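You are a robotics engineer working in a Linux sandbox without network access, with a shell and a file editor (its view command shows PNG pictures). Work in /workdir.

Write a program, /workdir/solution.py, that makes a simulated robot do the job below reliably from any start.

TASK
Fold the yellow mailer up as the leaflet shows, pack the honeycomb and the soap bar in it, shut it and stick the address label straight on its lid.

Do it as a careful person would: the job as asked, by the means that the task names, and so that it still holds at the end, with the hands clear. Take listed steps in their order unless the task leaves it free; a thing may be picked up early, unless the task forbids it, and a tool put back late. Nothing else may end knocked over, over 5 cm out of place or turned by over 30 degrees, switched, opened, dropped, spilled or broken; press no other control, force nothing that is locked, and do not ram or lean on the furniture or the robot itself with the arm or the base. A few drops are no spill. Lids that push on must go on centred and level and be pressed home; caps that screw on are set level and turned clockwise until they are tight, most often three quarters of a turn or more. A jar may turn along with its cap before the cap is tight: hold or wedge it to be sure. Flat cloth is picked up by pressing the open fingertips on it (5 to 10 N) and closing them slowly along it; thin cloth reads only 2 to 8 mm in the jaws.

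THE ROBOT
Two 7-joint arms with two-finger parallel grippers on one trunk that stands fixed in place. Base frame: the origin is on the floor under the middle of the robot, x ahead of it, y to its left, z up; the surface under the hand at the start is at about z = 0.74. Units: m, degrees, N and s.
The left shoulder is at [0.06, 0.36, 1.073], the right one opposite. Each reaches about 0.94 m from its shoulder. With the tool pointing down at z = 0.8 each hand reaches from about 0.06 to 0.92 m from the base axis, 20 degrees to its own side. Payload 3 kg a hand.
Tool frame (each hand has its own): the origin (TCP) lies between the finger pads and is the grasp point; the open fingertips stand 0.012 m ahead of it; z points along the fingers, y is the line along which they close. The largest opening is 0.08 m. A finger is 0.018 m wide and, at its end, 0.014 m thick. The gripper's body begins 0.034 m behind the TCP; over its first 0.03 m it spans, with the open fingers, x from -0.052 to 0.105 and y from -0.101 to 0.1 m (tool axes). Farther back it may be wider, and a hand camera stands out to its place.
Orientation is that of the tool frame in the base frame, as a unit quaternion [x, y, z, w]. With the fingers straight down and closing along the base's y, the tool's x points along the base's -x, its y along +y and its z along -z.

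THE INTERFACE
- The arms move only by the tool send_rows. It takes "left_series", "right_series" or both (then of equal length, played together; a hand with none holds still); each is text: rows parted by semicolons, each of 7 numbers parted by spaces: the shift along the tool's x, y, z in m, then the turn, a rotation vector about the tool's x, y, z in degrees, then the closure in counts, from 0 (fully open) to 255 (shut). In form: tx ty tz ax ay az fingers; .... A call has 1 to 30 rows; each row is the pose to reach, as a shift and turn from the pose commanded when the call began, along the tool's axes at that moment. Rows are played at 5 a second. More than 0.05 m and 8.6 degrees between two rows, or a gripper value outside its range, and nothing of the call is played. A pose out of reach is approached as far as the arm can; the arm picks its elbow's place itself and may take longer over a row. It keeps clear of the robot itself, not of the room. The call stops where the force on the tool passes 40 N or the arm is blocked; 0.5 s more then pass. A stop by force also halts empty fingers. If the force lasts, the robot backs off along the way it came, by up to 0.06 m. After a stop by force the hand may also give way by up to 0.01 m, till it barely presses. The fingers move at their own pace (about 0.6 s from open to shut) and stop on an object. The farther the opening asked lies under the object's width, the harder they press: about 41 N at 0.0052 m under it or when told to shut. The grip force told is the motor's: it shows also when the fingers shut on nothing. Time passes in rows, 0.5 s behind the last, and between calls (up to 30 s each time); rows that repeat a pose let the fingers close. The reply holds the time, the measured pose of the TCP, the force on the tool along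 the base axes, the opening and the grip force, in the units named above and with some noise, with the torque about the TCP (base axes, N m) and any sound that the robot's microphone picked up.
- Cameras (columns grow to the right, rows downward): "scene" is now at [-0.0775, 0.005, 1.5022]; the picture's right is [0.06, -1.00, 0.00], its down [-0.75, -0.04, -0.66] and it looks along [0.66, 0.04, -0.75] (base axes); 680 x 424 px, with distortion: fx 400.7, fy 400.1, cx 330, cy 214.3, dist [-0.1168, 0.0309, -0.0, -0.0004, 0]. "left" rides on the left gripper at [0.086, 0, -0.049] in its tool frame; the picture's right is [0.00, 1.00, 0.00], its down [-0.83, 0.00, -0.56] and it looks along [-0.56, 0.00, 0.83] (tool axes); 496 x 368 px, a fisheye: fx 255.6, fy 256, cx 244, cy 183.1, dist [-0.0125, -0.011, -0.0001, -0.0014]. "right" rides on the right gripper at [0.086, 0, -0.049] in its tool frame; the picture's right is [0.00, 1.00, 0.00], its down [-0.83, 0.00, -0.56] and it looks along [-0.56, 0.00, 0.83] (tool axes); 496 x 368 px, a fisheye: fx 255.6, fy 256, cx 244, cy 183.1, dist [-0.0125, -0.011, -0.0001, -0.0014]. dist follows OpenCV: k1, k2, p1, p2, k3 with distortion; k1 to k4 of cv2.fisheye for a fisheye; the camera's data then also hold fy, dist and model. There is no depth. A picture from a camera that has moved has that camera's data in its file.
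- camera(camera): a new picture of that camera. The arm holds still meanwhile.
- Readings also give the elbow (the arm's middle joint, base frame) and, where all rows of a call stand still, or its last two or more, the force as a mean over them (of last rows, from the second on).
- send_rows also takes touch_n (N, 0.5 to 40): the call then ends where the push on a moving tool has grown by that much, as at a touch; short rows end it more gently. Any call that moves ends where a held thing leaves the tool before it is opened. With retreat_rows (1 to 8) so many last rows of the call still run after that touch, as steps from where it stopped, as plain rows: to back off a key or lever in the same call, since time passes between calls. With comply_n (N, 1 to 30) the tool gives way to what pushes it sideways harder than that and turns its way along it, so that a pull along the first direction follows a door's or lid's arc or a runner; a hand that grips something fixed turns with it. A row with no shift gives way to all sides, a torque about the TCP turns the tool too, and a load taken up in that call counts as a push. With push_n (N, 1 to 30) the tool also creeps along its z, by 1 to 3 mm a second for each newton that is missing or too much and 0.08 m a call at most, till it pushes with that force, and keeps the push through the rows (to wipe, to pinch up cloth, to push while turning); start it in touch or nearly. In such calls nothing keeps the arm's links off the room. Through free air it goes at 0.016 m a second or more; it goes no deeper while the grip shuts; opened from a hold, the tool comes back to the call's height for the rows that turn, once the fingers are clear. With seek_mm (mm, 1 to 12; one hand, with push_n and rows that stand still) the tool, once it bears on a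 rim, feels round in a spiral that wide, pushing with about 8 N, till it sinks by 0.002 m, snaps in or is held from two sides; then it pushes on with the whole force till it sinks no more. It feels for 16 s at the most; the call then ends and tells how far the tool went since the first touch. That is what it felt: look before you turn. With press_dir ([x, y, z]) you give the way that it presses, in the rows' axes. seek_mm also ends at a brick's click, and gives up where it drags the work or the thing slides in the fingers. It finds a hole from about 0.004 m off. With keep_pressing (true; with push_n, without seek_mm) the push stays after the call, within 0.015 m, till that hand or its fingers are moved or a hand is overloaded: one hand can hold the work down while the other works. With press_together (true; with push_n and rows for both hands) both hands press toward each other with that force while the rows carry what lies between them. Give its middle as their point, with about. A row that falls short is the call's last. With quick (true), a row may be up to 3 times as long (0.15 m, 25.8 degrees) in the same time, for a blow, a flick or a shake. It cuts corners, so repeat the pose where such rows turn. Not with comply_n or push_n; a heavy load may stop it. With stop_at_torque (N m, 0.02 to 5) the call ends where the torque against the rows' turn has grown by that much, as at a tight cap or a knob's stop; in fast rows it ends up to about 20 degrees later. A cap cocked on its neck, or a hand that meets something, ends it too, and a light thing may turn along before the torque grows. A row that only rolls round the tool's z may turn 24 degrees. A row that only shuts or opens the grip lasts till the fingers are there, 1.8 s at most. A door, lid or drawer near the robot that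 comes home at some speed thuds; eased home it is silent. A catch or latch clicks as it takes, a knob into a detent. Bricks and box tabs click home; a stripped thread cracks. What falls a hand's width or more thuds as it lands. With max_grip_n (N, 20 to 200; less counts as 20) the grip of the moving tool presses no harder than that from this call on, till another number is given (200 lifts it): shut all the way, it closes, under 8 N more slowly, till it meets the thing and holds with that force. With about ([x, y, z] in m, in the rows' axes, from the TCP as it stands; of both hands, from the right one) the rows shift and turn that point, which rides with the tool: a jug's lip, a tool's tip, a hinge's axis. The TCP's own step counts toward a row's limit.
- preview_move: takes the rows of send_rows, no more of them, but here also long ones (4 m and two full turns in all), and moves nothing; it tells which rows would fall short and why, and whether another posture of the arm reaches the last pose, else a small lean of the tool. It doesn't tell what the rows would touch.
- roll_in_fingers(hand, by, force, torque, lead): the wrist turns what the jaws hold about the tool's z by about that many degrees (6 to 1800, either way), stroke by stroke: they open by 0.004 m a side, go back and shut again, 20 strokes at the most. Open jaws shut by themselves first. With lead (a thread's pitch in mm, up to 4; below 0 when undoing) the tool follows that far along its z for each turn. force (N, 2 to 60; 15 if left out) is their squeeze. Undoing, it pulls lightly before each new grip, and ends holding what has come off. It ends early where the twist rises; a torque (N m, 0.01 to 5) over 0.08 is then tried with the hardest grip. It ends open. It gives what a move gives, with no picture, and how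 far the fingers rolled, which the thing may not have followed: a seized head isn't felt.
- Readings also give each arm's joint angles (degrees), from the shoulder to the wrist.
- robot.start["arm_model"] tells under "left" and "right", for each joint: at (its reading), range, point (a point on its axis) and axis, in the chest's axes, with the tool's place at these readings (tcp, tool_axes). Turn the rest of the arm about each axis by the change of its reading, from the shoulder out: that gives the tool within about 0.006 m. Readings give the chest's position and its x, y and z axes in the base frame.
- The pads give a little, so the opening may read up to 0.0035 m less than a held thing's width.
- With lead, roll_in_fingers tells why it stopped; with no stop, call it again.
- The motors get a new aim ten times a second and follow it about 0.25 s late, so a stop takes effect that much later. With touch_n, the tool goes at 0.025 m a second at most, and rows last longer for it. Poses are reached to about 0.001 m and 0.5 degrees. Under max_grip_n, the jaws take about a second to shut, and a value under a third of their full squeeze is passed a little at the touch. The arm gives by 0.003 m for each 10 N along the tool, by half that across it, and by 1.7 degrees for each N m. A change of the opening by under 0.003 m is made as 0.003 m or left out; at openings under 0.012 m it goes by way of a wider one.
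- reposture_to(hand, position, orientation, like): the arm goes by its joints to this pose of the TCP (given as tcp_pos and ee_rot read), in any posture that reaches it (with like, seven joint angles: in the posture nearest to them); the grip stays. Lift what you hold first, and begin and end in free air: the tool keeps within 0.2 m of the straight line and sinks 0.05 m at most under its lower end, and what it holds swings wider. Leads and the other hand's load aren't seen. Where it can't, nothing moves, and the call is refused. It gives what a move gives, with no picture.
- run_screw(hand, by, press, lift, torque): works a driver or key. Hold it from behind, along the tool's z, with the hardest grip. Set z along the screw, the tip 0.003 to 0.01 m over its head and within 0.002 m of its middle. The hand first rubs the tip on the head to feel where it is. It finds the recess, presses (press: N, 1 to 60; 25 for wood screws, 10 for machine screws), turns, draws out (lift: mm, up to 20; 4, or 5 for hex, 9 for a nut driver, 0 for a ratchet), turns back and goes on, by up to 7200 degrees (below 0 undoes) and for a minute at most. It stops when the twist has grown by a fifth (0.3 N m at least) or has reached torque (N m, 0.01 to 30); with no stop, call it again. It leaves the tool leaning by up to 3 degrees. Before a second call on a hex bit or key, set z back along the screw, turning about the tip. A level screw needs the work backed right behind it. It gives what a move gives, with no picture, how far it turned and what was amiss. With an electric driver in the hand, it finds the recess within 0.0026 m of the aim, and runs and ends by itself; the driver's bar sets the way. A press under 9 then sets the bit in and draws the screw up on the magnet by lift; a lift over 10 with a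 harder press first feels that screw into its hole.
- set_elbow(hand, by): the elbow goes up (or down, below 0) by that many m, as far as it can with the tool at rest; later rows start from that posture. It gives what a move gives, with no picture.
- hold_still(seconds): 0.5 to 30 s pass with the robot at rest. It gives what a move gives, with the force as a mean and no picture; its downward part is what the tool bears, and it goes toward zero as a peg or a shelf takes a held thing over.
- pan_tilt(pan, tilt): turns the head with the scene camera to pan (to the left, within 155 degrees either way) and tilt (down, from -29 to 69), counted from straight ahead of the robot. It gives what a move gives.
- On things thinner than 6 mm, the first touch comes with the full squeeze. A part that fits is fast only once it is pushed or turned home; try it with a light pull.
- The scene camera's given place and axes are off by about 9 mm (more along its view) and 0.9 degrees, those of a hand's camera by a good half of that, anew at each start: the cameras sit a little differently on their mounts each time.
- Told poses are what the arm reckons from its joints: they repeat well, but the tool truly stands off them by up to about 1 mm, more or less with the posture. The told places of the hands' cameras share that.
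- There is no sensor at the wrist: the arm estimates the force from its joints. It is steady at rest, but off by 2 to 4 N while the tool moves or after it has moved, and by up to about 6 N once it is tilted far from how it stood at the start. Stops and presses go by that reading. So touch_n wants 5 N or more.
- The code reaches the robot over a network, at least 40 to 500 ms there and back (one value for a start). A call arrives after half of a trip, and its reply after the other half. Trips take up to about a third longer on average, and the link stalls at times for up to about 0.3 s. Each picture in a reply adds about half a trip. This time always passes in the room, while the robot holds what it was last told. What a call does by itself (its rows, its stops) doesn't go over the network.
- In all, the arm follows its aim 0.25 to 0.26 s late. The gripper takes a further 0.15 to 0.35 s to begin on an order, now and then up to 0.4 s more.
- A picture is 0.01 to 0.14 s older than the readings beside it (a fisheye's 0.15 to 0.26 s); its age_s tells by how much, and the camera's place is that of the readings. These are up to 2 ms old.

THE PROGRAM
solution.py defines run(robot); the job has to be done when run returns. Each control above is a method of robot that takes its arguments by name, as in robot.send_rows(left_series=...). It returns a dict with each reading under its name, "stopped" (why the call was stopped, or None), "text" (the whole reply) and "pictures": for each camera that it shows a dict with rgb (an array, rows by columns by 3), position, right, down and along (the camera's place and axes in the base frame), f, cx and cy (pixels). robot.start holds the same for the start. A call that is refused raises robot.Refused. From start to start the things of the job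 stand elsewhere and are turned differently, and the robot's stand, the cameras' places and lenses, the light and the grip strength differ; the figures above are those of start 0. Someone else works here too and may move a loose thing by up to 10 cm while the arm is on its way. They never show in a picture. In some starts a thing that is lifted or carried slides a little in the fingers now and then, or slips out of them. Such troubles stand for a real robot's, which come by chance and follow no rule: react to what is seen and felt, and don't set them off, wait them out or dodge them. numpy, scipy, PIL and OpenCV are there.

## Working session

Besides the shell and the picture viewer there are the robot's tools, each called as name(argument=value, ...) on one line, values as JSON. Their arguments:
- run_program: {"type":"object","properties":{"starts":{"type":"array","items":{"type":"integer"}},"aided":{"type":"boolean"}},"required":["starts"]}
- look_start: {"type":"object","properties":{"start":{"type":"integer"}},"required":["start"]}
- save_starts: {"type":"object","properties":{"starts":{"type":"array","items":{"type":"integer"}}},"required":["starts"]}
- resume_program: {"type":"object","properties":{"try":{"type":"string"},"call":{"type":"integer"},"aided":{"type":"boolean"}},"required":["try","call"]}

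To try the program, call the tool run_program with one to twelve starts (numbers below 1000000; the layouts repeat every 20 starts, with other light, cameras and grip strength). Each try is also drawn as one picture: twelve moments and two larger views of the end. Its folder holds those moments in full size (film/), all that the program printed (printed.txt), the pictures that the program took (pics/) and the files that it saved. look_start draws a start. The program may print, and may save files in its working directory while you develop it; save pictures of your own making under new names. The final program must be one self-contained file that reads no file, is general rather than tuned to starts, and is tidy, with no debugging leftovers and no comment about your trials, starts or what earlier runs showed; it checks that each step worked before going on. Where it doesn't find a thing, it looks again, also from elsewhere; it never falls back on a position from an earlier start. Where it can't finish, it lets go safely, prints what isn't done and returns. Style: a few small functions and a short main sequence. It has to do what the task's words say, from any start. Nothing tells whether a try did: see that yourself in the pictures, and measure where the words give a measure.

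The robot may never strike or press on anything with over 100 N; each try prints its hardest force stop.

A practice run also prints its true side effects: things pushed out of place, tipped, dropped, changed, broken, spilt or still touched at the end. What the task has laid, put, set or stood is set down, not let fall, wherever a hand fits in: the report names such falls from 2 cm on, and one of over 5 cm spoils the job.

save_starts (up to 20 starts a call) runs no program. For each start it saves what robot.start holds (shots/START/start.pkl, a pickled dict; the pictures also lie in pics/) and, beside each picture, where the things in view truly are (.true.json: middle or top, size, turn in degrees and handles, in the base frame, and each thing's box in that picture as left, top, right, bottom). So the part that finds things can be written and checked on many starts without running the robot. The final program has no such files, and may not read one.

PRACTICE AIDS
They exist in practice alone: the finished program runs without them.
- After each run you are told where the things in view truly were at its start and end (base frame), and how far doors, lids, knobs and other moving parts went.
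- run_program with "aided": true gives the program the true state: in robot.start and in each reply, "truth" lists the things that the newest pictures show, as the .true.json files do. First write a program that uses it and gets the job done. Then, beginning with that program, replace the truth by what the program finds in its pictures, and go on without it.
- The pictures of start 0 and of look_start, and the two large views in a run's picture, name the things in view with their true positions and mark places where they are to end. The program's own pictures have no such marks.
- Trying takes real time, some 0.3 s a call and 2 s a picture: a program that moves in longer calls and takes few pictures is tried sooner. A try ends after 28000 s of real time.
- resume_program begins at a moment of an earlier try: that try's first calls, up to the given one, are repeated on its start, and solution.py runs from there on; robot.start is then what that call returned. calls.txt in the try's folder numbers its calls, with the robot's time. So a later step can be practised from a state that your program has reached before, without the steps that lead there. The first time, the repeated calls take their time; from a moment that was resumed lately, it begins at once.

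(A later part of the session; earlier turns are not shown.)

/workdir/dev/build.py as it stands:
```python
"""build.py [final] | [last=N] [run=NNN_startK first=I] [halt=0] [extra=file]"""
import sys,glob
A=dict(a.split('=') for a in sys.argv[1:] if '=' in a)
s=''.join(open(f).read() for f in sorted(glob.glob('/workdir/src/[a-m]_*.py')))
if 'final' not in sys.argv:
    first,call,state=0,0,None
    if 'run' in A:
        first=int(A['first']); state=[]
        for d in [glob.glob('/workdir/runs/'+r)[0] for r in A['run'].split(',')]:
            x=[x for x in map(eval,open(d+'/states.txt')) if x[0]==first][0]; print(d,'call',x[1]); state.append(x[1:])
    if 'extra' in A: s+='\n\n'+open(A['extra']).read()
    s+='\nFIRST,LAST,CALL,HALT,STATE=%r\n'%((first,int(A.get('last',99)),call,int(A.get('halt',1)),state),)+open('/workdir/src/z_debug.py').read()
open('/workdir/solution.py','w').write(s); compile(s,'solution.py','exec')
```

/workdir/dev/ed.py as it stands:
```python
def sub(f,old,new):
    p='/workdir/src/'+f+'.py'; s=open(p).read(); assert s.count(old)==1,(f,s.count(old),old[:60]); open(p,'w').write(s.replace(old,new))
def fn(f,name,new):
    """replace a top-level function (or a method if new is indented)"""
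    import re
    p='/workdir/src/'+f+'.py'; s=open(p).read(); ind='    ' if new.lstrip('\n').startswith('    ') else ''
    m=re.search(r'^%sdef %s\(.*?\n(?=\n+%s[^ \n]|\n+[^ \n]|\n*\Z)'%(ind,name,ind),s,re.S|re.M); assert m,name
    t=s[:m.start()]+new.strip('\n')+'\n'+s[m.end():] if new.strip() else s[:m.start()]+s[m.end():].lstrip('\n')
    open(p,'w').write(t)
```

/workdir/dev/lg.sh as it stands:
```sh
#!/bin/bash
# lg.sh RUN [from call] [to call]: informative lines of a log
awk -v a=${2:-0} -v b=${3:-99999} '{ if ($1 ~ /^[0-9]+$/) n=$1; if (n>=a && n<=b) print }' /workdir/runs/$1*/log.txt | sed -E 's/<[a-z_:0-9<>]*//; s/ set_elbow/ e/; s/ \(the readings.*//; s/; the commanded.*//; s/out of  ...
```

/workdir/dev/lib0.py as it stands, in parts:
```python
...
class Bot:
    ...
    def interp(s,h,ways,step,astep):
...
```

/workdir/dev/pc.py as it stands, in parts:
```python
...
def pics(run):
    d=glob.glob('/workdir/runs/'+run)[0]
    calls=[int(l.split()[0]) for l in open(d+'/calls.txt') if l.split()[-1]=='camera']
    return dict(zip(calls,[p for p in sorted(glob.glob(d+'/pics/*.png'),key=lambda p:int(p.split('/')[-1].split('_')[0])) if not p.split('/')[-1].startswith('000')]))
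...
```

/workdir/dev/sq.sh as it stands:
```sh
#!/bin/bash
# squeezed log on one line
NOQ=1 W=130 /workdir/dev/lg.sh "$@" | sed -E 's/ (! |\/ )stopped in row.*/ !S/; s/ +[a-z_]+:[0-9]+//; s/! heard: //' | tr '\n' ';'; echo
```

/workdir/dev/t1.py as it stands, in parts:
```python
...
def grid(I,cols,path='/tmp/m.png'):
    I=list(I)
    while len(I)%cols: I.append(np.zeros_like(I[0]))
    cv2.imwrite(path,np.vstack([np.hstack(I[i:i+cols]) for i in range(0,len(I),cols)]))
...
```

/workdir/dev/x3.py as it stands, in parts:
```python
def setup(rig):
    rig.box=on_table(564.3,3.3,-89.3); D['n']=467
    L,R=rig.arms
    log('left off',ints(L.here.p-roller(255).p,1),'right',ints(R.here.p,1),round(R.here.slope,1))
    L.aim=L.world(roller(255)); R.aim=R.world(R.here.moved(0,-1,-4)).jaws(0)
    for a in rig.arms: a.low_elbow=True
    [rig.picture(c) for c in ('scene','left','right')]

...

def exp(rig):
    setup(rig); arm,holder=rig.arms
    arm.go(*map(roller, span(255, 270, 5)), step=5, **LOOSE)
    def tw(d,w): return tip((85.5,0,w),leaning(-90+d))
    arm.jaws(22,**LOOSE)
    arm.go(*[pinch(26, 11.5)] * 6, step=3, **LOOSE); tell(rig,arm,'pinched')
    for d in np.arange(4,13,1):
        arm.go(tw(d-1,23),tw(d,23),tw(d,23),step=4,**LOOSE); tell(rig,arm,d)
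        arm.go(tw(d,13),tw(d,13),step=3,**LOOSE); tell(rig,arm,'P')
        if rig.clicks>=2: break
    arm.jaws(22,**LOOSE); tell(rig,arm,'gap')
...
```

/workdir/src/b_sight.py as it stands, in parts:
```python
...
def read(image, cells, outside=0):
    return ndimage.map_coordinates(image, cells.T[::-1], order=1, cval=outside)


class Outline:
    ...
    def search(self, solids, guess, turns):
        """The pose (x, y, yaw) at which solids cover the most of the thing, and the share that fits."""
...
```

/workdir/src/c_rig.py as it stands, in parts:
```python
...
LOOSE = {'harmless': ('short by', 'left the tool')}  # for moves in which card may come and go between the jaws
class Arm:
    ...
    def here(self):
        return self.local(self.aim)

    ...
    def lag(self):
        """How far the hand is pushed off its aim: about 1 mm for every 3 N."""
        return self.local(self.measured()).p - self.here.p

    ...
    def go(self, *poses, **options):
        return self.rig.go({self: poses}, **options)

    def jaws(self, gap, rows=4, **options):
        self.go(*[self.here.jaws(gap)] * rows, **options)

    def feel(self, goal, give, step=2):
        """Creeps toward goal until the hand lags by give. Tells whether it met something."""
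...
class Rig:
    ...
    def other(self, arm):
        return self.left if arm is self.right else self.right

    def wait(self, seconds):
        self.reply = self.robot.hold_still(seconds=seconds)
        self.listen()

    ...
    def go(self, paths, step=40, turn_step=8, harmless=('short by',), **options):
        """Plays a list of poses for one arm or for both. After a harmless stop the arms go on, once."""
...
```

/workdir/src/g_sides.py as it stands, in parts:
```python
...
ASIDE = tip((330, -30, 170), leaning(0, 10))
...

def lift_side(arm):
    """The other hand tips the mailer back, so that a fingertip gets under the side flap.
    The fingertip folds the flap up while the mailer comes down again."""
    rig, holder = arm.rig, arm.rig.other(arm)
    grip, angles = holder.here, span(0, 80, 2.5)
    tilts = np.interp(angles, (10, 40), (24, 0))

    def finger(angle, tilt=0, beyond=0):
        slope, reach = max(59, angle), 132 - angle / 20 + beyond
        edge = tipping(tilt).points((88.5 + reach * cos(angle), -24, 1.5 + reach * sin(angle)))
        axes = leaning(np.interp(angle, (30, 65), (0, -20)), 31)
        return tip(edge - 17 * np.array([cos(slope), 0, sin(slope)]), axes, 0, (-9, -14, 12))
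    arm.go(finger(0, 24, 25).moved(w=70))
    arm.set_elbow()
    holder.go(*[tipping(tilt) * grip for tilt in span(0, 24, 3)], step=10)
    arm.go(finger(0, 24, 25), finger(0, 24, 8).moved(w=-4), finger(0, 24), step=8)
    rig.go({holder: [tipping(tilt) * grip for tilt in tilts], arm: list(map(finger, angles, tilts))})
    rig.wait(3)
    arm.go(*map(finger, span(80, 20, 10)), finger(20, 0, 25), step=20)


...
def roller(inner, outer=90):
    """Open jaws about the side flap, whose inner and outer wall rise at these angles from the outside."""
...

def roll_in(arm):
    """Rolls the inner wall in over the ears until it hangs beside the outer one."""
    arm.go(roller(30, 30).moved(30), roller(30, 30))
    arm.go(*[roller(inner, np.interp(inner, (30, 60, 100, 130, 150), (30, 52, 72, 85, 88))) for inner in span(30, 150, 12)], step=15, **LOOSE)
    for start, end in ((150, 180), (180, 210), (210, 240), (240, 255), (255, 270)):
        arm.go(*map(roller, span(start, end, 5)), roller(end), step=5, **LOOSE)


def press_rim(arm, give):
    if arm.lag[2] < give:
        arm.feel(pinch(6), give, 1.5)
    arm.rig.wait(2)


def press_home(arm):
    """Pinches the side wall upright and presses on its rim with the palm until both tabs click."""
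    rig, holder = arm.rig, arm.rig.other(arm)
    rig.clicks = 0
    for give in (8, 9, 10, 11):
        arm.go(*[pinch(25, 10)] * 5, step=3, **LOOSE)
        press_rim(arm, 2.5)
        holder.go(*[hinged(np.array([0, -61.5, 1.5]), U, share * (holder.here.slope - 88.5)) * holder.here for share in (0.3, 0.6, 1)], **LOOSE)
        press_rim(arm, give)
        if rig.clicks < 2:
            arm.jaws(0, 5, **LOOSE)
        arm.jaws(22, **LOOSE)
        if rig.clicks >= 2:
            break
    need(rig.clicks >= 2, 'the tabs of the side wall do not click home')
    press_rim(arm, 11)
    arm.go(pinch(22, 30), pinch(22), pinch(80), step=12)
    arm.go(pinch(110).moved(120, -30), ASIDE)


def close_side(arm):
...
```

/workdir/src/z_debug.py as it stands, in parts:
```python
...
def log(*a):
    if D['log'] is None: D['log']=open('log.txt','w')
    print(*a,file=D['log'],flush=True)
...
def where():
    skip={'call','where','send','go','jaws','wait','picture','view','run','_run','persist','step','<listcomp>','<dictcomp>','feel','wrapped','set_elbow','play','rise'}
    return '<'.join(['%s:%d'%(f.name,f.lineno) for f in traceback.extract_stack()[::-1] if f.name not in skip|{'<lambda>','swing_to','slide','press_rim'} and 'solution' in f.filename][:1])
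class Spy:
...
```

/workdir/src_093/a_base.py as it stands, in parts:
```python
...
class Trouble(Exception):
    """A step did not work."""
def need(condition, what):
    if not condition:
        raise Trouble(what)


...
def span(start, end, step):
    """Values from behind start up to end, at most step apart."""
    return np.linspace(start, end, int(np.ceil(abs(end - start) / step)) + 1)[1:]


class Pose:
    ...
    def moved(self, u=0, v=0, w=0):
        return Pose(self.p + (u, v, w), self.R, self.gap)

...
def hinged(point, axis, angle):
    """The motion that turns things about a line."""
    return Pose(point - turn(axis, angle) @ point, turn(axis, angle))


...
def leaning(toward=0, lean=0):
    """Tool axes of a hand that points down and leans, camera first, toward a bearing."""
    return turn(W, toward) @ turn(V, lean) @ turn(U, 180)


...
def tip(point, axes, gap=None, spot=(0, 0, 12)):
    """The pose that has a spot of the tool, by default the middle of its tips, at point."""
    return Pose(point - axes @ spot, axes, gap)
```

```bash
cd /workdir
python3 - <<'E'
exec(open('dev/ed.py').read())
fn('g_sides','pinch','''
def pinch(w, gap=None, twist=0):
    return tip((85.5, 0, w), leaning(twist - 90), gap)
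''')
fn('g_sides','roll_in','''
def roll_in(arm):
    """Rolls the inner wall in over the ears, and kneads it against the outer one while its tabs scrape over the base."""
    arm.go(roller(30, 30).moved(30), roller(30, 30))
    arm.go(*[roller(inner, np.interp(inner, (30, 60, 100, 130, 150), (30, 52, 72, 85, 88))) for inner in span(30, 150, 12)], step=15, **LOOSE)
    for start, end in ((150, 180), (180, 210), (210, 240), (240, 255), (255, 270)):
        arm.go(*map(roller, span(start, end, 5)), roller(end), step=5, **LOOSE)
    for _ in range(12):
        if arm.opening < 13:
            return
        arm.go(*[pinch(23, arm.opening + 6)] * 4, step=3, **LOOSE)
        arm.jaws(0, 15, **LOOSE)
    raise Trouble('the inner wall is jammed')
''')
fn('g_sides','press_rim','''
def press_rim(arm, give):
    if arm.lag[2] < give:
        arm.feel(arm.here.moved(w=-18), give, 1.5)
    arm.rig.wait(2)
''')
fn('g_sides','press_home','''
def press_home(arm):
    """Draws the front wall from under the rim and presses on the rim with the palm until both tabs click.
    Jaws that are twisted a little keep the tabs over their slots without gripping the walls."""
    rig, holder = arm.rig, arm.rig.other(arm)
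    for give, slope in ((8, 88), (9, 87), (10, 86), (11, 86), (11, 85)):
        arm.jaws(22, **LOOSE)
        arm.go(pinch(25), *[pinch(25, 11.5)] * 6, step=3, **LOOSE)
        arm.go(pinch(24, None, 12), turn_step=2, **LOOSE)
        holder.go(*[hinged(np.array([0, -61.5, 1.5]), U, share * (holder.here.slope - slope)) * holder.here for share in (0.3, 0.6, 1)], **LOOSE)
        press_rim(arm, give)
        if rig.clicks >= 2:
            break
        arm.jaws(0, 5, **LOOSE)
    arm.jaws(24, **LOOSE)
    need(rig.clicks >= 2, 'the tabs of the side wall do not click home')
    press_rim(arm, 11)
    arm.go(pinch(22, 30, 12), pinch(24), pinch(80), step=12)
    arm.go(pinch(110).moved(120, -30), ASIDE)
''')
sub('g_sides','''    lift_side(arm)
    roll_in''','''    arm.rig.clicks = 0
    lift_side(arm)
    roll_in''')
s=open('dev/x3.py').read()
s=s[:s.index('def exp')]+'''def exp(rig):
    setup(rig); arm,holder=rig.arms
    arm.go(*map(roller, span(255, 270, 5)), step=5, **LOOSE)
    press_home(arm)
def steps(): return [('exp',exp)]
'''
open('dev/x3.py','w').write(s)
E
python3 dev/build.py extra=dev/x3.py
```

```text
(no output)
```

resume_program(try="093_start113", call=467, aided=true)

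```text
start 113: the program ran to its end; ended at 722 s after 28 calls; force stops 0; side effects: hp box front is still touched; hp box right front ear is still touched; picture: runs/101_start113/film.png
truly, at the start (base frame, m): yellow mailer middle [0.736, -0.034, 0.741], turned 78.0 degrees; honeycomb middle [0.812, 0.34, 0.75], turned -55.0 degrees; yellow mailer inside top [0.732, -0.033, 0.743], turned 78.0 degrees; soap bar middle [0.553, 0.22, 0.749], turned -135.0 degrees; address label middle [0.493, -0.393, 0.815], turned -73.0 degrees; yellow mailer left back ear middle [0.622, -0.124, 0.741], turned to 0.0 degrees (shut 90.0, open 0.0); yellow mailer right lid wing middle [0.576, 0.104, 0.741], turned to 0.0 degrees (shut 90.0, open 0.0); yellow mailer left inner wall middle [0.695, -0.219, 0.741], turned to 0.0 degrees (shut 90.0, open 0.0); yellow mailer left wall top middle [0.702, -0.185, 0.741], turned to 0.0 degrees (shut 90.0, open 0.0); yellow mailer left outer wall middle [0.71, -0.151, 0.741], turned to 0.0 degrees (shut 90.0, open 0.0); yellow mailer left lid wing middle [0.533, -0.092, 0.741], turned to 0.0 degrees (shut 90.0, open 0.0); label feeder middle [0.524, -0.383, 0.777], turned -73.0 degrees; yellow mailer tuck flap middle [0.47, 0.024, 0.741], turned to -0.0 degrees (shut 90.0, open 0.0); yellow mailer right back ear middle [0.67, 0.095, 0.741], turned to 0.0 degrees (shut 90.0, open 0.0); yellow mailer back wall middle [0.645, -0.014, 0.741], turned to -0.0 degrees (shut 90.0, open 0.0); yellow mailer lid middle [0.555, 0.006, 0.741], turned to -0.0 degrees (shut 90.0, open 0.0)
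truly, at the end (base frame, m): yellow mailer middle [0.56, 0.003, 0.742], turned -90.0 degrees; honeycomb middle [0.485, 0.362, 0.75], turned 1.0 degrees; yellow mailer inside top [0.564, 0.003, 0.743], turned -90.0 degrees; soap bar middle [0.606, 0.38, 0.749], turned -1.0 degrees; address label middle [0.493, -0.393, 0.815], turned -73.0 degrees; yellow mailer right front ear middle [0.499, -0.109, 0.772], turned to -0.1 degrees (shut 90.0, open 0.0); yellow mailer right outer wall middle [0.561, -0.117, 0.742], turned to 0.5 degrees (shut 90.0, open 0.0); yellow mailer front wall middle [0.499, 0.003, 0.773], turned to 89.9 degrees (shut 90.0, open 0.0); yellow mailer right back ear middle [0.596, -0.081, 0.773], turned to 91.8 degrees (shut 90.0, open 0.0); yellow mailer right wall top middle [0.561, -0.152, 0.742], turned to 0.1 degrees (shut 90.0, open 0.0); yellow mailer right inner wall middle [0.561, -0.186, 0.742], turned to 0.0 degrees (shut 90.0, open 0.0); yellow mailer back wall middle [0.623, 0.003, 0.773], turned to 87.9 degrees (shut 90.0, open 0.0); yellow mailer right lid wing middle [0.627, -0.097, 0.865], turned to 0.1 degrees (shut 90.0, open 0.0); yellow mailer left front ear middle [0.526, 0.088, 0.772], turned to 89.5 degrees (shut 90.0, open 0.0); yellow mailer left inner wall middle [0.56, 0.085, 0.774], turned to 90.1 degrees (shut 90.0, open 0.0); yellow mailer lid middle [0.626, 0.003, 0.864], turned to 0.1 degrees (shut 90.0, open 0.0)
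truly, parts that move: yellow mailer left back ear turns from 90 (shut) to 0 (open) degrees: 0 at the start, 0 to 0 on the way, 0 at the end; yellow mailer right lid wing turns from 90 (shut) to 0 (open) degrees: 0 at the start, 0 to 0.1 on the way, 0.1 at the end; yellow mailer left inner wall turns from 90 (shut) to 0 (open) degrees: 0 at the start, 0 to 111.8 on the way, 90.1 at the end; yellow mailer left wall top turns from 90 (shut) to 0 (open) degrees: 0 at the start, 0 to 89.5 on the way, 89.2 at the end; yellow mailer left outer wall turns from 90 (shut) to 0 (open) degrees: 0 at the start, 0 to 90.4 on the way, 89.6 at the end; yellow mailer left lid wing turns from 90 (shut) to 0 (open) degrees: 0 at the start, 0 to 0 on the way, 0 at the end; yellow mailer tuck flap turns from 90 (shut) to 0 (open) degrees: -0 at the start, -0 to -0 on the way, -0 at the end; yellow mailer right back ear turns from 90 (shut) to 0 (open) degrees: 0 at the start, 0 to 92.4 on the way, 91.8 at the end
```

```bash
cd /workdir; dev/sq.sh 101_; for s in 101 102 107 113; do echo == $s; grep -E 'STEP|  good|  crease|  label' runs/093_start$s/log.txt | sed -n '/STEP 3/,$p' | sed -E 's/ real.*//; s/ +/ /g' | tr '\n' ';'; echo; done
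```

```text
STEP 0 0 t686 real5;left off -0.1,0.2,-0.3 right 81.6,-62.5,34.3 94.1;468 wait F=91 B=86 lfe=90 rbe=92 Lo=89 Lt=73 Li=90 tab(64.7,8.0,88.9) box(0,-1,2,-1,1);474 lo=12.0 rlag(-0,1,4) ro=3.2 Lt=70 Li=106 tab(77.5,5.7,89.7);475 llag(-0,-0,2) lo=22.4 Lt=67 Li=102 tab(71.2,6.9,89.3);476 llag(-1,0,-0) lo=11.8 Li=109 tab(79.5,5.6,89.9);477 Li=111 tab(81.9,5.6,90.0);480 B=84;481 llag(-1,0,2);482 Lt=69;483 llag(-1,1,5) Li=109;484 Lt=72 tab(81.9,5.1,90.0);485 llag(-1,1,8) Lt=75 Li=105;486 Lt=80 Li=100 tab(81.6,4.3,89.7);487 wait B=88 click, click;488 lo=23.8 tab(80.8,4.3,89.6) box(0,-3,2,-1,0);489 Lt=90 Li=91 tab(81.9,3.0,90.2);490 llag(-2,0,11);493 llag(0,0,-0) lo=29.8 tab(80.8,3.2,89.6);STEP 1 495 t722 real120;
== 101
STEP 3 198 t261; crease front 56; crease back 64; crease lid 0;STEP 4 229 t331; crease left back ear 92; crease left front ear 16;STEP 5 286 t416; crease right back ear 88;STEP 6 354 t504;STEP 7 460 t660; crease right front ear 68;STEP 8 519 t738;STEP 9 614 t878; good honeycomb ('574,364,2', 'err -5.3,3.3 -2.1') 0.9; good honeycomb ('576,361,3', 'err -2.9,-0.3 -0.5') 0.91; good honeycomb ('575,361,2', 'err -4.4,-0.5 -2.0') 0.88; good honeycomb None 0.46;STEP 10 670 t956; good soap bar ('688,413,12', 'err -0.9,5.7 1.1') 0.89; good soap bar ('687,407,12', 'err -2.1,-0.2 0.5') 0.94; good soap bar ('686,406,11', 'err -2.9,-0.6 0.1') 0.91; good soap bar None 0.44;STEP 11 706 t1009;STEP 12 773 t1116; crease lid 80;STEP 13 826 t1198; label ('681,-405,-51', 'err -0.9,-1.8 3.1') 0.88; label ('682,-404,-54', 'err 0.3,-1.5 0.4') 0.95; crease lid 80; label ('599,-16,-91', 'err -5.0,0.0 -0.1') 0.91;STEP 14 902 t1312;
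== 102
STEP 3 200 t280; crease front 56; crease back 64; crease lid 0;STEP 4 232 t355; crease left back ear 88; crease left front ear 84;STEP 5 288 t442; crease right back ear 88;STEP 6 354 t533;STEP 7 472 t714; crease right front ear 76;STEP 8 531 t800;STEP 9 640 t969; good honeycomb ('580,402,-0', 'err -2.4,-1.7 -0.5') 0.89; good honeycomb ('581,404,-1', 'err -0.7,-0.2 -0.5') 0.97; good honeycomb ('580,404,-0', 'err -1.7,-0.1 -0.4') 0.93; good honeycomb None 0.45;STEP 10 696 t1049; good soap bar ('704,403,-1', 'err 0.6,-2.2 -0.7') 0.92; good soap bar ('702,404,0', 'err -0.5,-1.2 0.3') 0.94; good soap bar ('701,404,0', 'err -1.6,-1.2 0.3') 0.95; good soap bar None 0.89;STEP 11 731 t1102;STEP 12 798 t1212; crease lid 84;STEP 13 851 t1298; label ('596,-348,-79', 'err -2.9,2.1 -1.0') 0.9; label ('599,-351,-78', 'err -0.4,-0.5 -0.4') 0.93; crease lid 80; label ('600,-12,-93', 'err -5.4,0.9 -1.3') 0.9;STEP 14 926 t1416;
== 107
STEP 3 169 t240; crease front 68; crease back 64; crease lid 0;STEP 4 201 t313; crease left back ear 88; crease left front ear 100;STEP 5 259 t404; crease right back ear 92;STEP 6 326 t502;STEP 7 433 t670; crease right front ear 60;STEP 8 492 t759;STEP 9 574 t892; good honeycomb ('601,380,1', 'err -2.3,-0.5 -0.4') 0.9; good honeycomb ('602,381,1', 'err -1.1,-0.3 -0.1') 0.97; good honeycomb ('600,381,-0', 'err -2.8,-0.3 -1.3') 0.92; good honeycomb None 0.47;STEP 10 630 t976; good soap bar ('481,380,0', 'err -1.1,-0.5 -0.6') 0.92; good soap bar ('481,381,0', 'err -0.6,-0.4 -0.7') 0.96; good soap bar ('480,381,1', 'err -1.8,-0.2 -0.3') 0.95; good soap bar ('571,-2,-100', 'err 5.6,26.1 80.4') 0.58;STEP 11 666 t1031;STEP 12 732 t1141; crease lid 100;STEP 13 784 t1227; label ('555,-381,-108', 'err -1.9,1.3 0.7') 0.93; label ('555,-382,-109', 'err -1.5,-0.0 0.2')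 0.95; crease lid 100; label ('559,-17,-93', 'err -2.8,-0.4 0.2') 0.86;STEP 14 859 t1349;
== 113
STEP 3 225 t299; crease front 68; crease back 68; crease lid -4;STEP 4 257 t370; crease left back ear 92; crease left front ear 32;STEP 5 316 t460; crease right back ear 88;STEP 6 383 t556;STEP 7 537 t786; crease right front ear 100;STEP 8 596 t872;STEP 9 703 t1037; good honeycomb ('488,363,1', 'err 3.1,0.7 -0.5') 0.9; good honeycomb ('484,363,1', 'err -0.5,0.5 0.4') 0.96; good honeycomb ('483,363,0', 'err -2.2,0.8 -0.6') 0.83; good honeycomb None 0.41;STEP 10 759 t1117; good soap bar ('606,380,-1', 'err 0.3,-0.2 0.3') 0.9; good soap bar ('605,381,-0', 'err -0.6,0.5 0.9') 0.94; good soap bar ('604,381,-0', 'err -1.8,0.6 0.7') 0.9; good soap bar None 0.44;STEP 11 794 t1169;STEP 12 861 t1276; crease lid 100;STEP 13 914 t1360; label ('493,-391,-71', 'err -0.1,1.6 1.6') 0.91; label ('494,-395,-73', 'err 0.7,-2.0 0.5') 0.95; crease lid 100; label ('566,-10,-90', 'err -1.3,-1.3 -0.1') 0.86;STEP 14 991 t1481;
```

```bash
cd /workdir && cat src/b_sight.py; cat dev/t6.py | head -40; ls runs/093_start101/pics | tail -50 | tr '\n' ' '; grep -n 'lies_inside' runs/093_start10[127]/log.txt | head
```

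```text
# ---------------------------------------------------------------- shapes

def slab(outline, top, foot=0):
    return np.array([(u, v, w) for w in (foot, top) for u, v in outline], float)


def oblong(u0, u1, v0, v1):
    return [(u0, v0), (u1, v0), (u1, v1), (u0, v1)]


def block(size):
    return [slab(oblong(-size[0] / 2, size[0] / 2, -size[1] / 2, size[1] / 2), size[2])]


# panel: the panel it hangs on, a point and the direction of its crease, its outline when flat
PANELS = {
    'base': (None, (0, 0), U, oblong(-88.5, 88.5, -61.5, 61.5)),
    'front': ('base', (0, -61.5), -U, oblong(-85, 85, -123.5, -61.5)),
    'back': ('base', (0, 61.5), U, oblong(-85, 85, 61.5, 124)),
    'lid': ('back', (0, 124), U, oblong(-77, 77, 124, 244)),
    'tuck': ('lid', (0, 244), U, [(-72, 244), (72, 244), (72, 287), (60, 299), (-60, 299), (-72, 287)]),
}
SIDE_PANELS = {
    'front ear': ('front', 85, [(85, -65), (142, -65), (142, -105), (117, -119), (85, -120)]),
    'back ear': ('back', 85, [(85, 65), (142, 65), (142, 106), (117, 120), (85, 121)]),
    'wing': ('lid', 77, [(77, 126), (100, 137), (118, 157), (131, 178), (131, 218), (77, 236)]),
    'outer wall': ('base', 88.5, oblong(88.5, 151.5, -62.5, 62.5)),
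    'rim': ('{} outer wall', 151.5, oblong(151.5, 158.5, -59, 59)),
    'inner wall': ('{} rim', 158.5, oblong(158.5, 218, -57.5, 57.5)),
}
for _name, _side in (('left', -1), ('right', 1)):
    PANELS.update({f'{_name} {panel}': (parent.format(_name), (_side * u, 0), -_side * V, np.multiply(outline, (_side, 1)))
                   for panel, (parent, u, outline) in SIDE_PANELS.items()})
GOODS = {'honeycomb': (88, 55, 21), 'soap bar': (70, 45, 18)}
FEEDER = oblong(-60, 60, -50, 92)  # seen from above, about the middle of its label
LABEL_HEIGHT, TOP_THICKNESS = 75, 33


def panel_poses(folds):
    """How each panel has moved from where it lies in the flat blank, given the angles of the creases."""
    poses = {None: Pose()}
    for name, (parent, crease, axis, _) in PANELS.items():
        poses[name] = poses[parent] * hinged(np.array([*crease, 1.5]), axis, folds.get(name, 0))
    return poses


def mailer(folds):
    """The corners of each panel of the mailer."""
    poses = panel_poses(folds)
    return [poses[name].points(slab(panel[3], 3)) for name, panel in PANELS.items()]


# ---------------------------------------------------------------- sight

def pixels(picture, rays):
    """Where rays, in the camera's axes, fall in its picture."""
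    k, ahead = picture['dist'], np.maximum(rays[..., 2], 1)
    aside = np.hypot(rays[..., 0], rays[..., 1]) + 1e-9
    if picture['model'] == 'fisheye':
        r, terms = np.arctan2(aside, ahead), k[:4]
    else:
        r, terms = aside / ahead, (k[0], k[1], k[4])
    scale = r * np.polyval([*terms[::-1], 1], np.minimum(r * r, 2)) / aside
    return ((picture['f'] * scale * rays[..., 0] + picture['cx']).astype(np.float32),
            (picture['fy'] * scale * rays[..., 1] + picture['cy']).astype(np.float32))


def distance_to(mask):
    return cv2.distanceTransform(np.uint8(~mask), cv2.DIST_L2, cv2.DIST_MASK_PRECISE)


def grown(mask, by):
    return distance_to(mask) <= by


def shrunk(mask, by):
    return ~grown(~mask, by)


def opened(mask, by):
    return grown(shrunk(mask, by), by)


def closed(mask, by):
    return shrunk(grown(mask, by), by)


class View:
    """A picture laid on a level plane as a map of 1 mm cells, with its cells sorted by colour."""

    def __init__(self, picture, mount, middle, reach, height=0):
        axes = np.column_stack([picture[axis] for axis in ('right', 'down', 'along')])
        self.eye, self.level = Pose(1000 * np.array(picture['position']), axes) * mount, TABLE + height
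        self.middle, self.corner = middle[:2], np.round(middle[:2]) - reach
        self.x, self.y = np.meshgrid(*(start + np.arange(2 * reach) for start in self.corner))
        rays = self.eye.inverse().points(np.dstack([self.x, self.y, np.full_like(self.x, self.level)]))
        rgb = cv2.remap(cv2.GaussianBlur(np.float32(picture['rgb']), (0, 0), 0.6), *pixels(picture, rays), cv2.INTER_LINEAR)
        rgb = np.where(rgb.min(2, keepdims=True) > 0, rgb, 0) + 8
        self.sort(rgb)

    def sort(self, rgb):
        """Colours are taken relative to the table top, the bluest large area in sight."""
        lit = rgb[::4, ::4][rgb[::4, ::4, 1] > 45]
        need(len(lit) > 100, 'the table is out of sight')
        blueness = np.log(lit[:, 2] / lit[:, 0])
        r, g, b = np.moveaxis(rgb / np.median(lit[blueness > np.percentile(blueness, 95) - 0.12], 0), 2, 0)
        warm, red, warmth = np.log(r / b), np.log(r / g), np.maximum(r, g) - b
        yellow = shrunk((warm > 1.15) & (red < 0.53) & (red > 0.2) & (g > 0.35), 2)
        self.card = grown(yellow, 9) & (warmth > cv2.dilate(warmth * yellow, np.ones((19, 19))) / 2)
        self.table = (warm < 0.14) & (red < 0.09) & (g > 0.35) & (g < 1.45)
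        self.green = (red < 0.1) & (warm - red > 0.25)
        self.orange = (red > 0.44) & (red > 0.24 + 0.15 * warm) & (g > 0.4)
        self.warm = (warmth > 0.27) | self.green
        self.white = (warm > 0.25) & (warm < 0.7) & (r > 1.4)
        self.dark = (warm < 0.45) & (r < 1.1)

    def cells(self, points, mount=Pose()):
        """Where points show on the map, if the camera sits off by mount."""
        rays = (self.eye * mount.inverse() * self.eye.inverse()).points(points) - self.eye.p
        return self.eye.p[:2] + rays[:, :2] * (self.level - self.eye.p[2]) / rays[:, 2:] - self.corner

    def shadow(self, solids, mount=Pose()):
        """The cells that convex solids cover."""
        mask = np.zeros(self.x.shape, np.uint8)
        for solid in solids:
            cv2.fillConvexPoly(mask, cv2.convexHull(np.int32(np.round(self.cells(solid, mount)))), 1)
        return mask > 0


def read(image, cells, outside=0):
    return ndimage.map_coordinates(image, cells.T[::-1], order=1, cval=outside)


class Outline:
    """The border between a thing's cells and its background in a view."""

    def __init__(self, view, thing, background):
        self.view, self.thing, self.background = view, thing, background
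        self.offset = cv2.GaussianBlur(distance_to(thing) - distance_to(~thing), (0, 0), 1)
        self.doubt = distance_to(thing) + distance_to(background)

    def search(self, solids, guess, turns):
        """The pose (x, y, yaw) at which solids cover the most of the thing, and the share that fits."""
        field = cv2.resize(np.float32(self.thing) - self.background, None, fx=0.25, fy=0.25, interpolation=cv2.INTER_AREA)
        best = (-np.inf, None)
        for yaw in guess[2] + np.array(turns):
            shadow = self.view.shadow([on_table(*guess[:2], yaw).points(solid) for solid in solids])
            shape = np.float32(shadow) * 2 - (distance_to(shadow) < 10)
            shape = cv2.resize(shape, field.shape, interpolation=cv2.INTER_AREA)
            left, top, width, height = cv2.boundingRect(np.uint8(shape != 0))
            score = cv2.filter2D(field, -1, shape[top:top + height, left:left + width], borderType=cv2.BORDER_CONSTANT)
            _, peak, _, cell = cv2.minMaxLoc(score / np.abs(shape).sum())
            shift = 4 * (np.array(cell) - (left + width // 2, top + height // 2))
            best = max(best, (peak, (*(guess[:2] + shift), yaw)))
        return np.array(best[1]), best[0]

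    def gauge(self, solids, mount, slack):
        """A function that tells how far points of the solids' silhouette lie off the border."""
        cells, shadow = self.view.cells(np.vstack(solids), mount), np.float32(self.view.shadow(solids, mount))
        picks, first = [], 0
        for solid in solids:
            ring = first + cv2.convexHull(np.float32(cells[first:first + len(solid)]), returnPoints=False).ravel()
            picks += [(i, j, t) for i, j in zip(ring, np.roll(ring, -1))
                      for t in np.arange(4, length(cells[j] - cells[i]) - 4, 4) / length(cells[j] - cells[i])]
            first += len(solid)
        i, j, t = (np.array(column) for column in zip(*picks))
        spots, along = cells[i] + t[:, None] * (cells[j] - cells[i]), cells[j] - cells[i]
        outward = along[:, ::-1] * (1, -1) / np.linalg.norm(along, axis=1, keepdims=True)
        keep = (read(shadow, spots + 3 * outward) + read(shadow, spots + 8 * outward) == 0) & (
            read(self.doubt, spots, 999) < slack)
        i, j, t = i[keep], j[keep], t[keep, None]

        def errors(solids, mount):
            cells = self.view.cells(np.vstack(solids), mount)
            return read(self.offset, cells[i] + t * (cells[j] - cells[i]))
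        return errors


def fit(outlines, model, start, spread):
    """Fits model(values), which gives solids and a camera mount for each outline, to the outlines.

    The values are expected within about spread of start. Returns them and the typical error that is left."""
    def errors(values):
        solids, mounts = model(values)
        return np.concatenate([gauge(solids, mount) for gauge, mount in zip(gauges, mounts)])
    values = start = np.array(start, float)
    for slack in (40, 22, 13):
        solids, mounts = model(values)
        gauges = [outline.gauge(solids, mount, slack) for outline, mount in zip(outlines, mounts)]
        for _ in range(8):
            error = errors(values)
            slopes = 50 * np.array([errors(values + nudge) - errors(values - nudge) for nudge in np.diag(spread) / 100])
            weighted = slopes / (1 + (error / (slack / 12) ** 2) ** 2) / 30
            values = values - spread * np.linalg.solve(weighted @ slopes.T + np.eye(len(values)),
                                                       weighted @ error + (values - start) / spread)
    return values, np.median(np.abs([*errors(values), np.inf]))


def locate(outlines, shape, guess, turns, loose=()):
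    """Finds shape(*loose values) near guess. Returns (x, y, yaw, *loose values) and the share that fits."""
    def model(values):
        return [on_table(*values[:3]).points(solid) for solid in shape(*values[3:])], [Pose()] * len(outlines)
    rough, share = outlines[0].search(shape(*loose), np.array(guess, float), turns)
    values, _ = fit(outlines, model, [*rough, *loose], [30, 30, 10] + [30] * len(loose))
    return values, share


def camera_mounts(views):
    """How each camera sits off its told place, and where the flat blank lies, from (camera, view) pairs that show it."""
    names, blank = sorted({name for name, _ in views}), mailer({})
    outlines = [Outline(view, view.card, view.table) for _, view in views]
    seen = [locate([outline], lambda: blank, (*outline.view.middle, 0), range(0, 360, 10))[0] for outline in outlines]
    start = np.array([seen[0]] + [seen[0] * 0] * 2 * len(names))
    for (name, view), place in zip(views, seen):
        if name == 'scene':
            start[1 + 2 * names.index(name)] = view.eye.R.T @ (*(seen[0] - place)[:2], 0)

    def mounts(values):
        return {name: Pose(v[:3], turn(v[3:])) for name, v in zip(names, values[3:].reshape(-1, 6))}

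    def model(values):
        return [on_table(*values[:3]).points(solid) for solid in blank], [mounts(values)[name] for name, _ in views]
    spread = [50, 50, 10] + sum(([8] * 3 + [1.5] * 3 if name == 'scene' else [4] * 3 + [0.5] * 3 for name in names), [])
    values, error = fit(outlines, model, start.ravel(), spread)
    need(error < 1.5, 'the cameras disagree')
    return mounts(values), on_table(*values[:3])


def find_blank(view):
    """The pose of the flat blank, or None."""
    place, share = locate([Outline(view, view.card, view.table)], lambda: mailer({}), (*view.middle, 0), range(0, 360, 10))
    return on_table(*place) if share > 0.6 else None


def find_good(view, name, edge, left_end):
    """The pose of the honeycomb or the soap bar on the table, or None."""
    card = grown(shrunk(view.card, 12), 16)
    free = ~card & (view.x > edge) & (view.x < edge + 520) & (view.y < left_end)
    green = opened(view.green & free, 2)
    if name == 'soap bar':
        blobs, _ = ndimage.label(opened(closed(view.warm & ~view.orange & free, 6), 12))
        size, soapy = (np.bincount(blobs.ravel(), ((blobs > 0) & cells).ravel()) for cells in (True, view.white | green))
        mark = ((size < 6500) & (soapy > 500))[blobs] * np.float32(0.5 + green)
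    else:
        mark = np.float32(opened(view.orange & free, 2) & ~grown(green, 25))
    density = cv2.blur(mark, (41, 41))
    if density.max() < 0.2:
        return None
    row, column = np.unravel_index(density.argmax(), density.shape)
    near = np.hypot(view.x - view.x[row, column], view.y - view.y[row, column]) < (60 if name == 'soap bar' else 85)
    thing = ndimage.binary_fill_holes(closed(view.warm & free & near, 3))
    outline = Outline(view, thing, view.table | card)
    place, share = locate([outline], lambda: block(GOODS[name]), (view.x[row, column], view.y[row, column], 0), range(0, 180, 10))
    return on_table(*place[:2], wrap(place[2] + 60, 180) - 60) if share > 0.55 else None


def find_label(view):
    """The pose of the label's middle on a view's plane, its v pointing away from the robot, or None."""
    paper, height = ndimage.binary_fill_holes(closed(view.white, 3)), view.level - TABLE
    outline = Outline(view, paper, (view.dark | view.table | view.card) & ~paper)
    place, share = locate([outline], lambda: [slab(oblong(-50, 50, -50, 50), height, height - 0.1)], (*view.middle, -90), range(-45, 45, 6))
    return on_table(*place[:2], wrap(place[2] + 90, 90) - 90, height) if share > 0.7 else None


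exec(open('/workdir/dev/t1.py').read().split("if __name__")[0]); sys.path.insert(0,'/workdir/dev'); import pc
def load(p):
    d=json.load(open(p[:-4]+'.json')); d['rgb']=cv2.imread(p)[:,:,::-1].copy(); d.setdefault('model','pinhole'); return d
def state(run,i):
    x=[x for x in map(eval,open(glob.glob('/workdir/runs/'+run)[0]+'/states.txt')) if x[0]==i][0]
    def un(x):
        if isinstance(x,tuple) and x[:1]==('P',): return Pose(x[1],np.array(x[2]),x[3])
        return {k:un(v) for k,v in x.items()} if isinstance(x,dict) else x
    return x[1],un(x[2])['rig']
def cam(p): return p.split('_')[-1][:-4]
if __name__=='__main__':
    run=sys.argv[1]; n,R=state(run,1); P=[p for c,p in pc.pics(run).items() if c<=n][:9]; mid=R['box'].points((0,60,0))[:2]
    print(R['box'].p,R['box'].yaw,{k:(m.p.round(1).tolist(),turn_vector(np.eye(3),m.R).round(2).tolist()) for k,m in R['mounts'].items()})
    I=[]
    for p in P[1:7]+P[8:9]:
        v=View(load(p),R['mounts'][cam(p)],mid,340); I.append(paint(v,[R['box'].points(s) for s in mailer({})],2))
    I.append(cv2.resize(cv2.imread(P[2]),I[0].shape[:2])); grid(I,4)
710_scene.json 710_scene.png 712_left.json 712_left.png 714_right.json 714_right.png 718_scene.json 718_scene.png 724_left.json 724_left.png 727_left.json 727_left.png 732_scene.json 732_scene.png 740_left.json 740_left.png 746_scene.json 746_scene.png 748_left.json 748_left.png 750_right.json 750_right.png 754_scene.json 754_scene.png 785_scene.json 785_scene.png 859_scene.json 859_scene.png 861_left.json 861_left.png 863_right.json 863_right.png 867_scene.json 867_scene.png 869_left.json 869_left.png 871_right.json 871_right.png 875_scene.json 875_scene.png 880_right.json 880_right.png 932_scene.json 932_scene.png 934_left.json 934_left.png 936_right.json 936_right.png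 940_scene.json 940_scene.png runs/093_start101/log.txt:733:667  lies_inside:1115 lo=79.9
runs/093_start101/log.txt:734:668 wait lies_inside:1116
runs/093_start101/log.txt:735:669 camera lies_inside:1116
runs/093_start101/log.txt:737:670  lies_inside:1117
runs/093_start101/log.txt:776:703  lies_inside:1115 lo=80.1
runs/093_start101/log.txt:777:704 wait lies_inside:1116
runs/093_start101/log.txt:778:705 camera lies_inside:1116
runs/093_start101/log.txt:780:706  lies_inside:1117
runs/093_start102/log.txt:761:693  lies_inside:1115 lo=79.6
runs/093_start102/log.txt:762:694 wait lies_inside:1116
```

```bash
cd /workdir && cat dev/pc.py; head -30 dev/t1.py; cat > dev/t9.py <<'E'
exec(open('/workdir/dev/t6.py').read().split("\nif __name")[0])
import re
def calls(run,pat): return [int(l.split()[0]) for l in open(glob.glob('/workdir/runs/'+run)[0]+'/log.txt') if re.search(pat,l)]
if __name__=='__main__':
    I=[]
    for s in (101,102,107,113):
        run='093_start%d'%s; P=pc.pics(run)
        for c in calls(run,'camera lies_inside'): I.append(cv2.imread(P[c]))
    grid(I,4)
E
python3 dev/t9.py
```

```text
"""pc.py RUN call [call..] : path of the picture taken at a call (n-th camera call)"""
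import sys,glob,re,cv2,numpy as np
def pics(run):
    d=glob.glob('/workdir/runs/'+run)[0]
    calls=[int(l.split()[0]) for l in open(d+'/calls.txt') if l.split()[-1]=='camera']
    return dict(zip(calls,[p for p in sorted(glob.glob(d+'/pics/*.png'),key=lambda p:int(p.split('/')[-1].split('_')[0])) if not p.split('/')[-1].startswith('000')]))
def near(run,call,cam=''):
    P={k:v for k,v in pics(run).items() if cam in v.split('/')[-1]}; return P[max(k for k in P if k<=call)]
if __name__=='__main__':
    I=[]
    for a in sys.argv[2:]:
        r,c,*cam=a.split(':'); im=cv2.imread(near(r,int(c),*cam)); t=np.zeros((424,680,3),np.uint8); t[:im.shape[0],:im.shape[1]]=im; I.append(t)
    n=int(sys.argv[1])
    while len(I)%n: I.append(I[0]*0)
    cv2.imwrite('/tmp/m.png',np.vstack([np.hstack(I[i:i+n]) for i in range(0,len(I),n)]))
exec(open('/workdir/src/a_base.py').read()); exec(open('/workdir/src/b_sight.py').read())
import pickle,json,glob,time,sys
def paint(v,solids=None,k=3):
    im=np.zeros(v.x.shape+(3,),np.uint8)
    for m,c in ((v.dark,(70,70,70)),(v.table,(160,90,40)),(v.white,(255,255,255)),(v.card,(0,220,220)),(v.orange,(0,90,255)),(v.green,(0,255,0))): im[m]=c
    if solids is not None:
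        s=v.shadow(solids); im[s&(distance_to(~s)<=k*.6)]=(255,0,255)
    return cv2.resize(im,None,fx=1/k,fy=1/k,interpolation=cv2.INTER_AREA).transpose(1,0,2)[::-1,::-1].copy()
def grid(I,cols,path='/tmp/m.png'):
    I=list(I)
    while len(I)%cols: I.append(np.zeros_like(I[0]))
    cv2.imwrite(path,np.vstack([np.hstack(I[i:i+cols]) for i in range(0,len(I),cols)]))
if __name__=='__main__':
    I=[]
    for i in range(20):
        st=pickle.load(open('shots/%d/start.pkl'%i,'rb')); T={t['name']:t for t in json.load(open(glob.glob('shots/%d/pics/*scene*.true.json'%i)[0]))['things']}
        t0=time.time(); v=View(st['pictures']['scene'],Pose(),(600,50),550)
        o=Outline(v,v.card,v.table); x,sh=locate(o,lambda:mailer({}),(600,50,0),range(0,360,10))
        m=T['yellow mailer']; print(i,np.round(x[:2]-np.array(m['centre'][:2])*1000,1),round(wrap(x[2]-m['yaw']),1),round(sh,2),round(time.time()-t0,1))
        I.append(paint(v,[on_table(*x).points(s) for s in mailer({})],3.6))
    grid(I,5)Traceback (most recent call last):
  File "/workdir/dev/t9.py", line 8, in <module>
    for c in calls(run,'camera lies_inside'): I.append(cv2.imread(P[c]))
                                                                  ~^^^
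KeyError: 629
```

View /tmp/m.png

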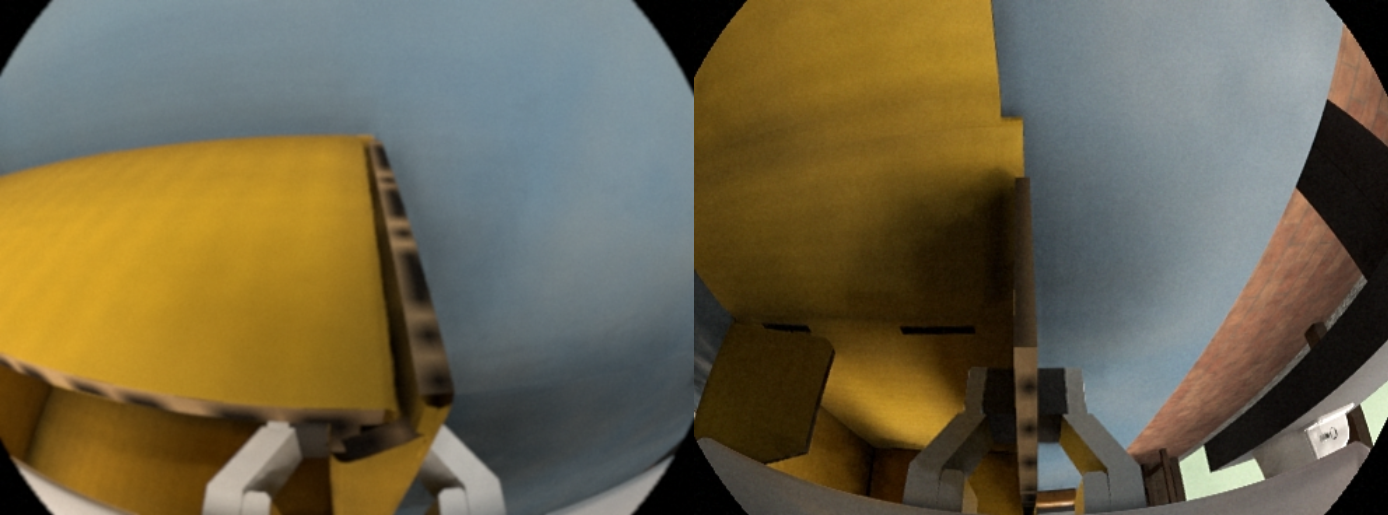

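```bash
cd /workdir && sed -n '625,632p' runs/093_start107/calls.txt; grep -c camera runs/093_start107/calls.txt; grep -c '^[0-9]* camera' runs/093_start107/log.txt; ls runs/093_start107/pics/*.png | wc -l; ls runs/093_start101/pics/*.png | wc -l;  grep -c camera runs/093_start101/calls.txt; ls runs/093_start107/pics/*.png | sed 's/.*\///' | tr '\n' ' '
```

```text
625 970.1 s send_rows
626 972.9 s send_rows
627 974.1 s hold_still
628 974.2 s camera
629 976.3 s send_rows
630 977.3 s send_rows
631 979.2 s send_rows
632 981.0 s send_rows
119
119
122
130
127
000_left.png 000_right.png 000_scene.png 011_scene.png 014_left.png 019_left.png 024_left.png 029_left.png 037_right.png 041_right.png 046_right.png 051_right.png 057_scene.png 059_scene.png 062_scene.png 064_scene.png 066_scene.png 068_scene.png 070_scene.png 077_left.png 081_left.png 095_scene.png 097_scene.png 105_left.png 108_left.png 122_scene.png 124_scene.png 128_scene.png 130_left.png 132_right.png 140_scene.png 149_scene.png 151_left.png 153_right.png 161_scene.png 169_scene.png 171_left.png 173_right.png 181_scene.png 226_scene.png 228_left.png 230_right.png 234_scene.png 236_left.png 238_right.png 244_scene.png 287_scene.png 289_left.png 291_right.png 295_scene.png 297_left.png 299_right.png 305_scene.png 318_scene.png 320_left.png 322_right.png 328_scene.png 355_scene.png 357_left.png 359_right.png 363_scene.png 365_left.png 367_right.png 374_scene.png 386_scene.png 388_left.png 390_right.png 396_scene.png 411_scene.png 413_left.png 472_scene.png 474_left.png 476_right.png 482_scene.png 493_scene.png 495_left.png 497_right.png 503_scene.png 524_scene.png 526_left.png 528_right.png 532_scene.png 534_left.png 536_right.png 542_scene.png 616_scene.png 618_left.png 620_right.png 626_scene.png 637_scene.png 639_left.png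 641_right.png 645_scene.png 650_left.png 654_left.png 659_scene.png 667_left.png 673_scene.png 675_left.png 677_right.png 681_scene.png 686_left.png 690_left.png 695_scene.png 703_left.png 709_scene.png 711_left.png 713_right.png 717_scene.png 748_scene.png 820_scene.png 822_left.png 824_right.png 828_scene.png 830_left.png 832_right.png 836_scene.png 841_right.png 892_scene.png 894_left.png 896_right.png 900_scene.png 
```

```bash
cd /workdir && sed -i "s|calls=\[int(l.split()\[0\]) for l in open(d+'/calls.txt') if l.split()\[-1\]=='camera'\]|calls=[int(l.split()[0]) for l in open(d+'/log.txt') if re.match(r'\\\\d+ camera',l)]|" dev/pc.py && grep calls= dev/pc.py && python3 dev/t9.py
```

```text
    calls=[int(l.split()[0]) for l in open(d+'/log.txt') if re.match(r'\d+ camera',l)]
```

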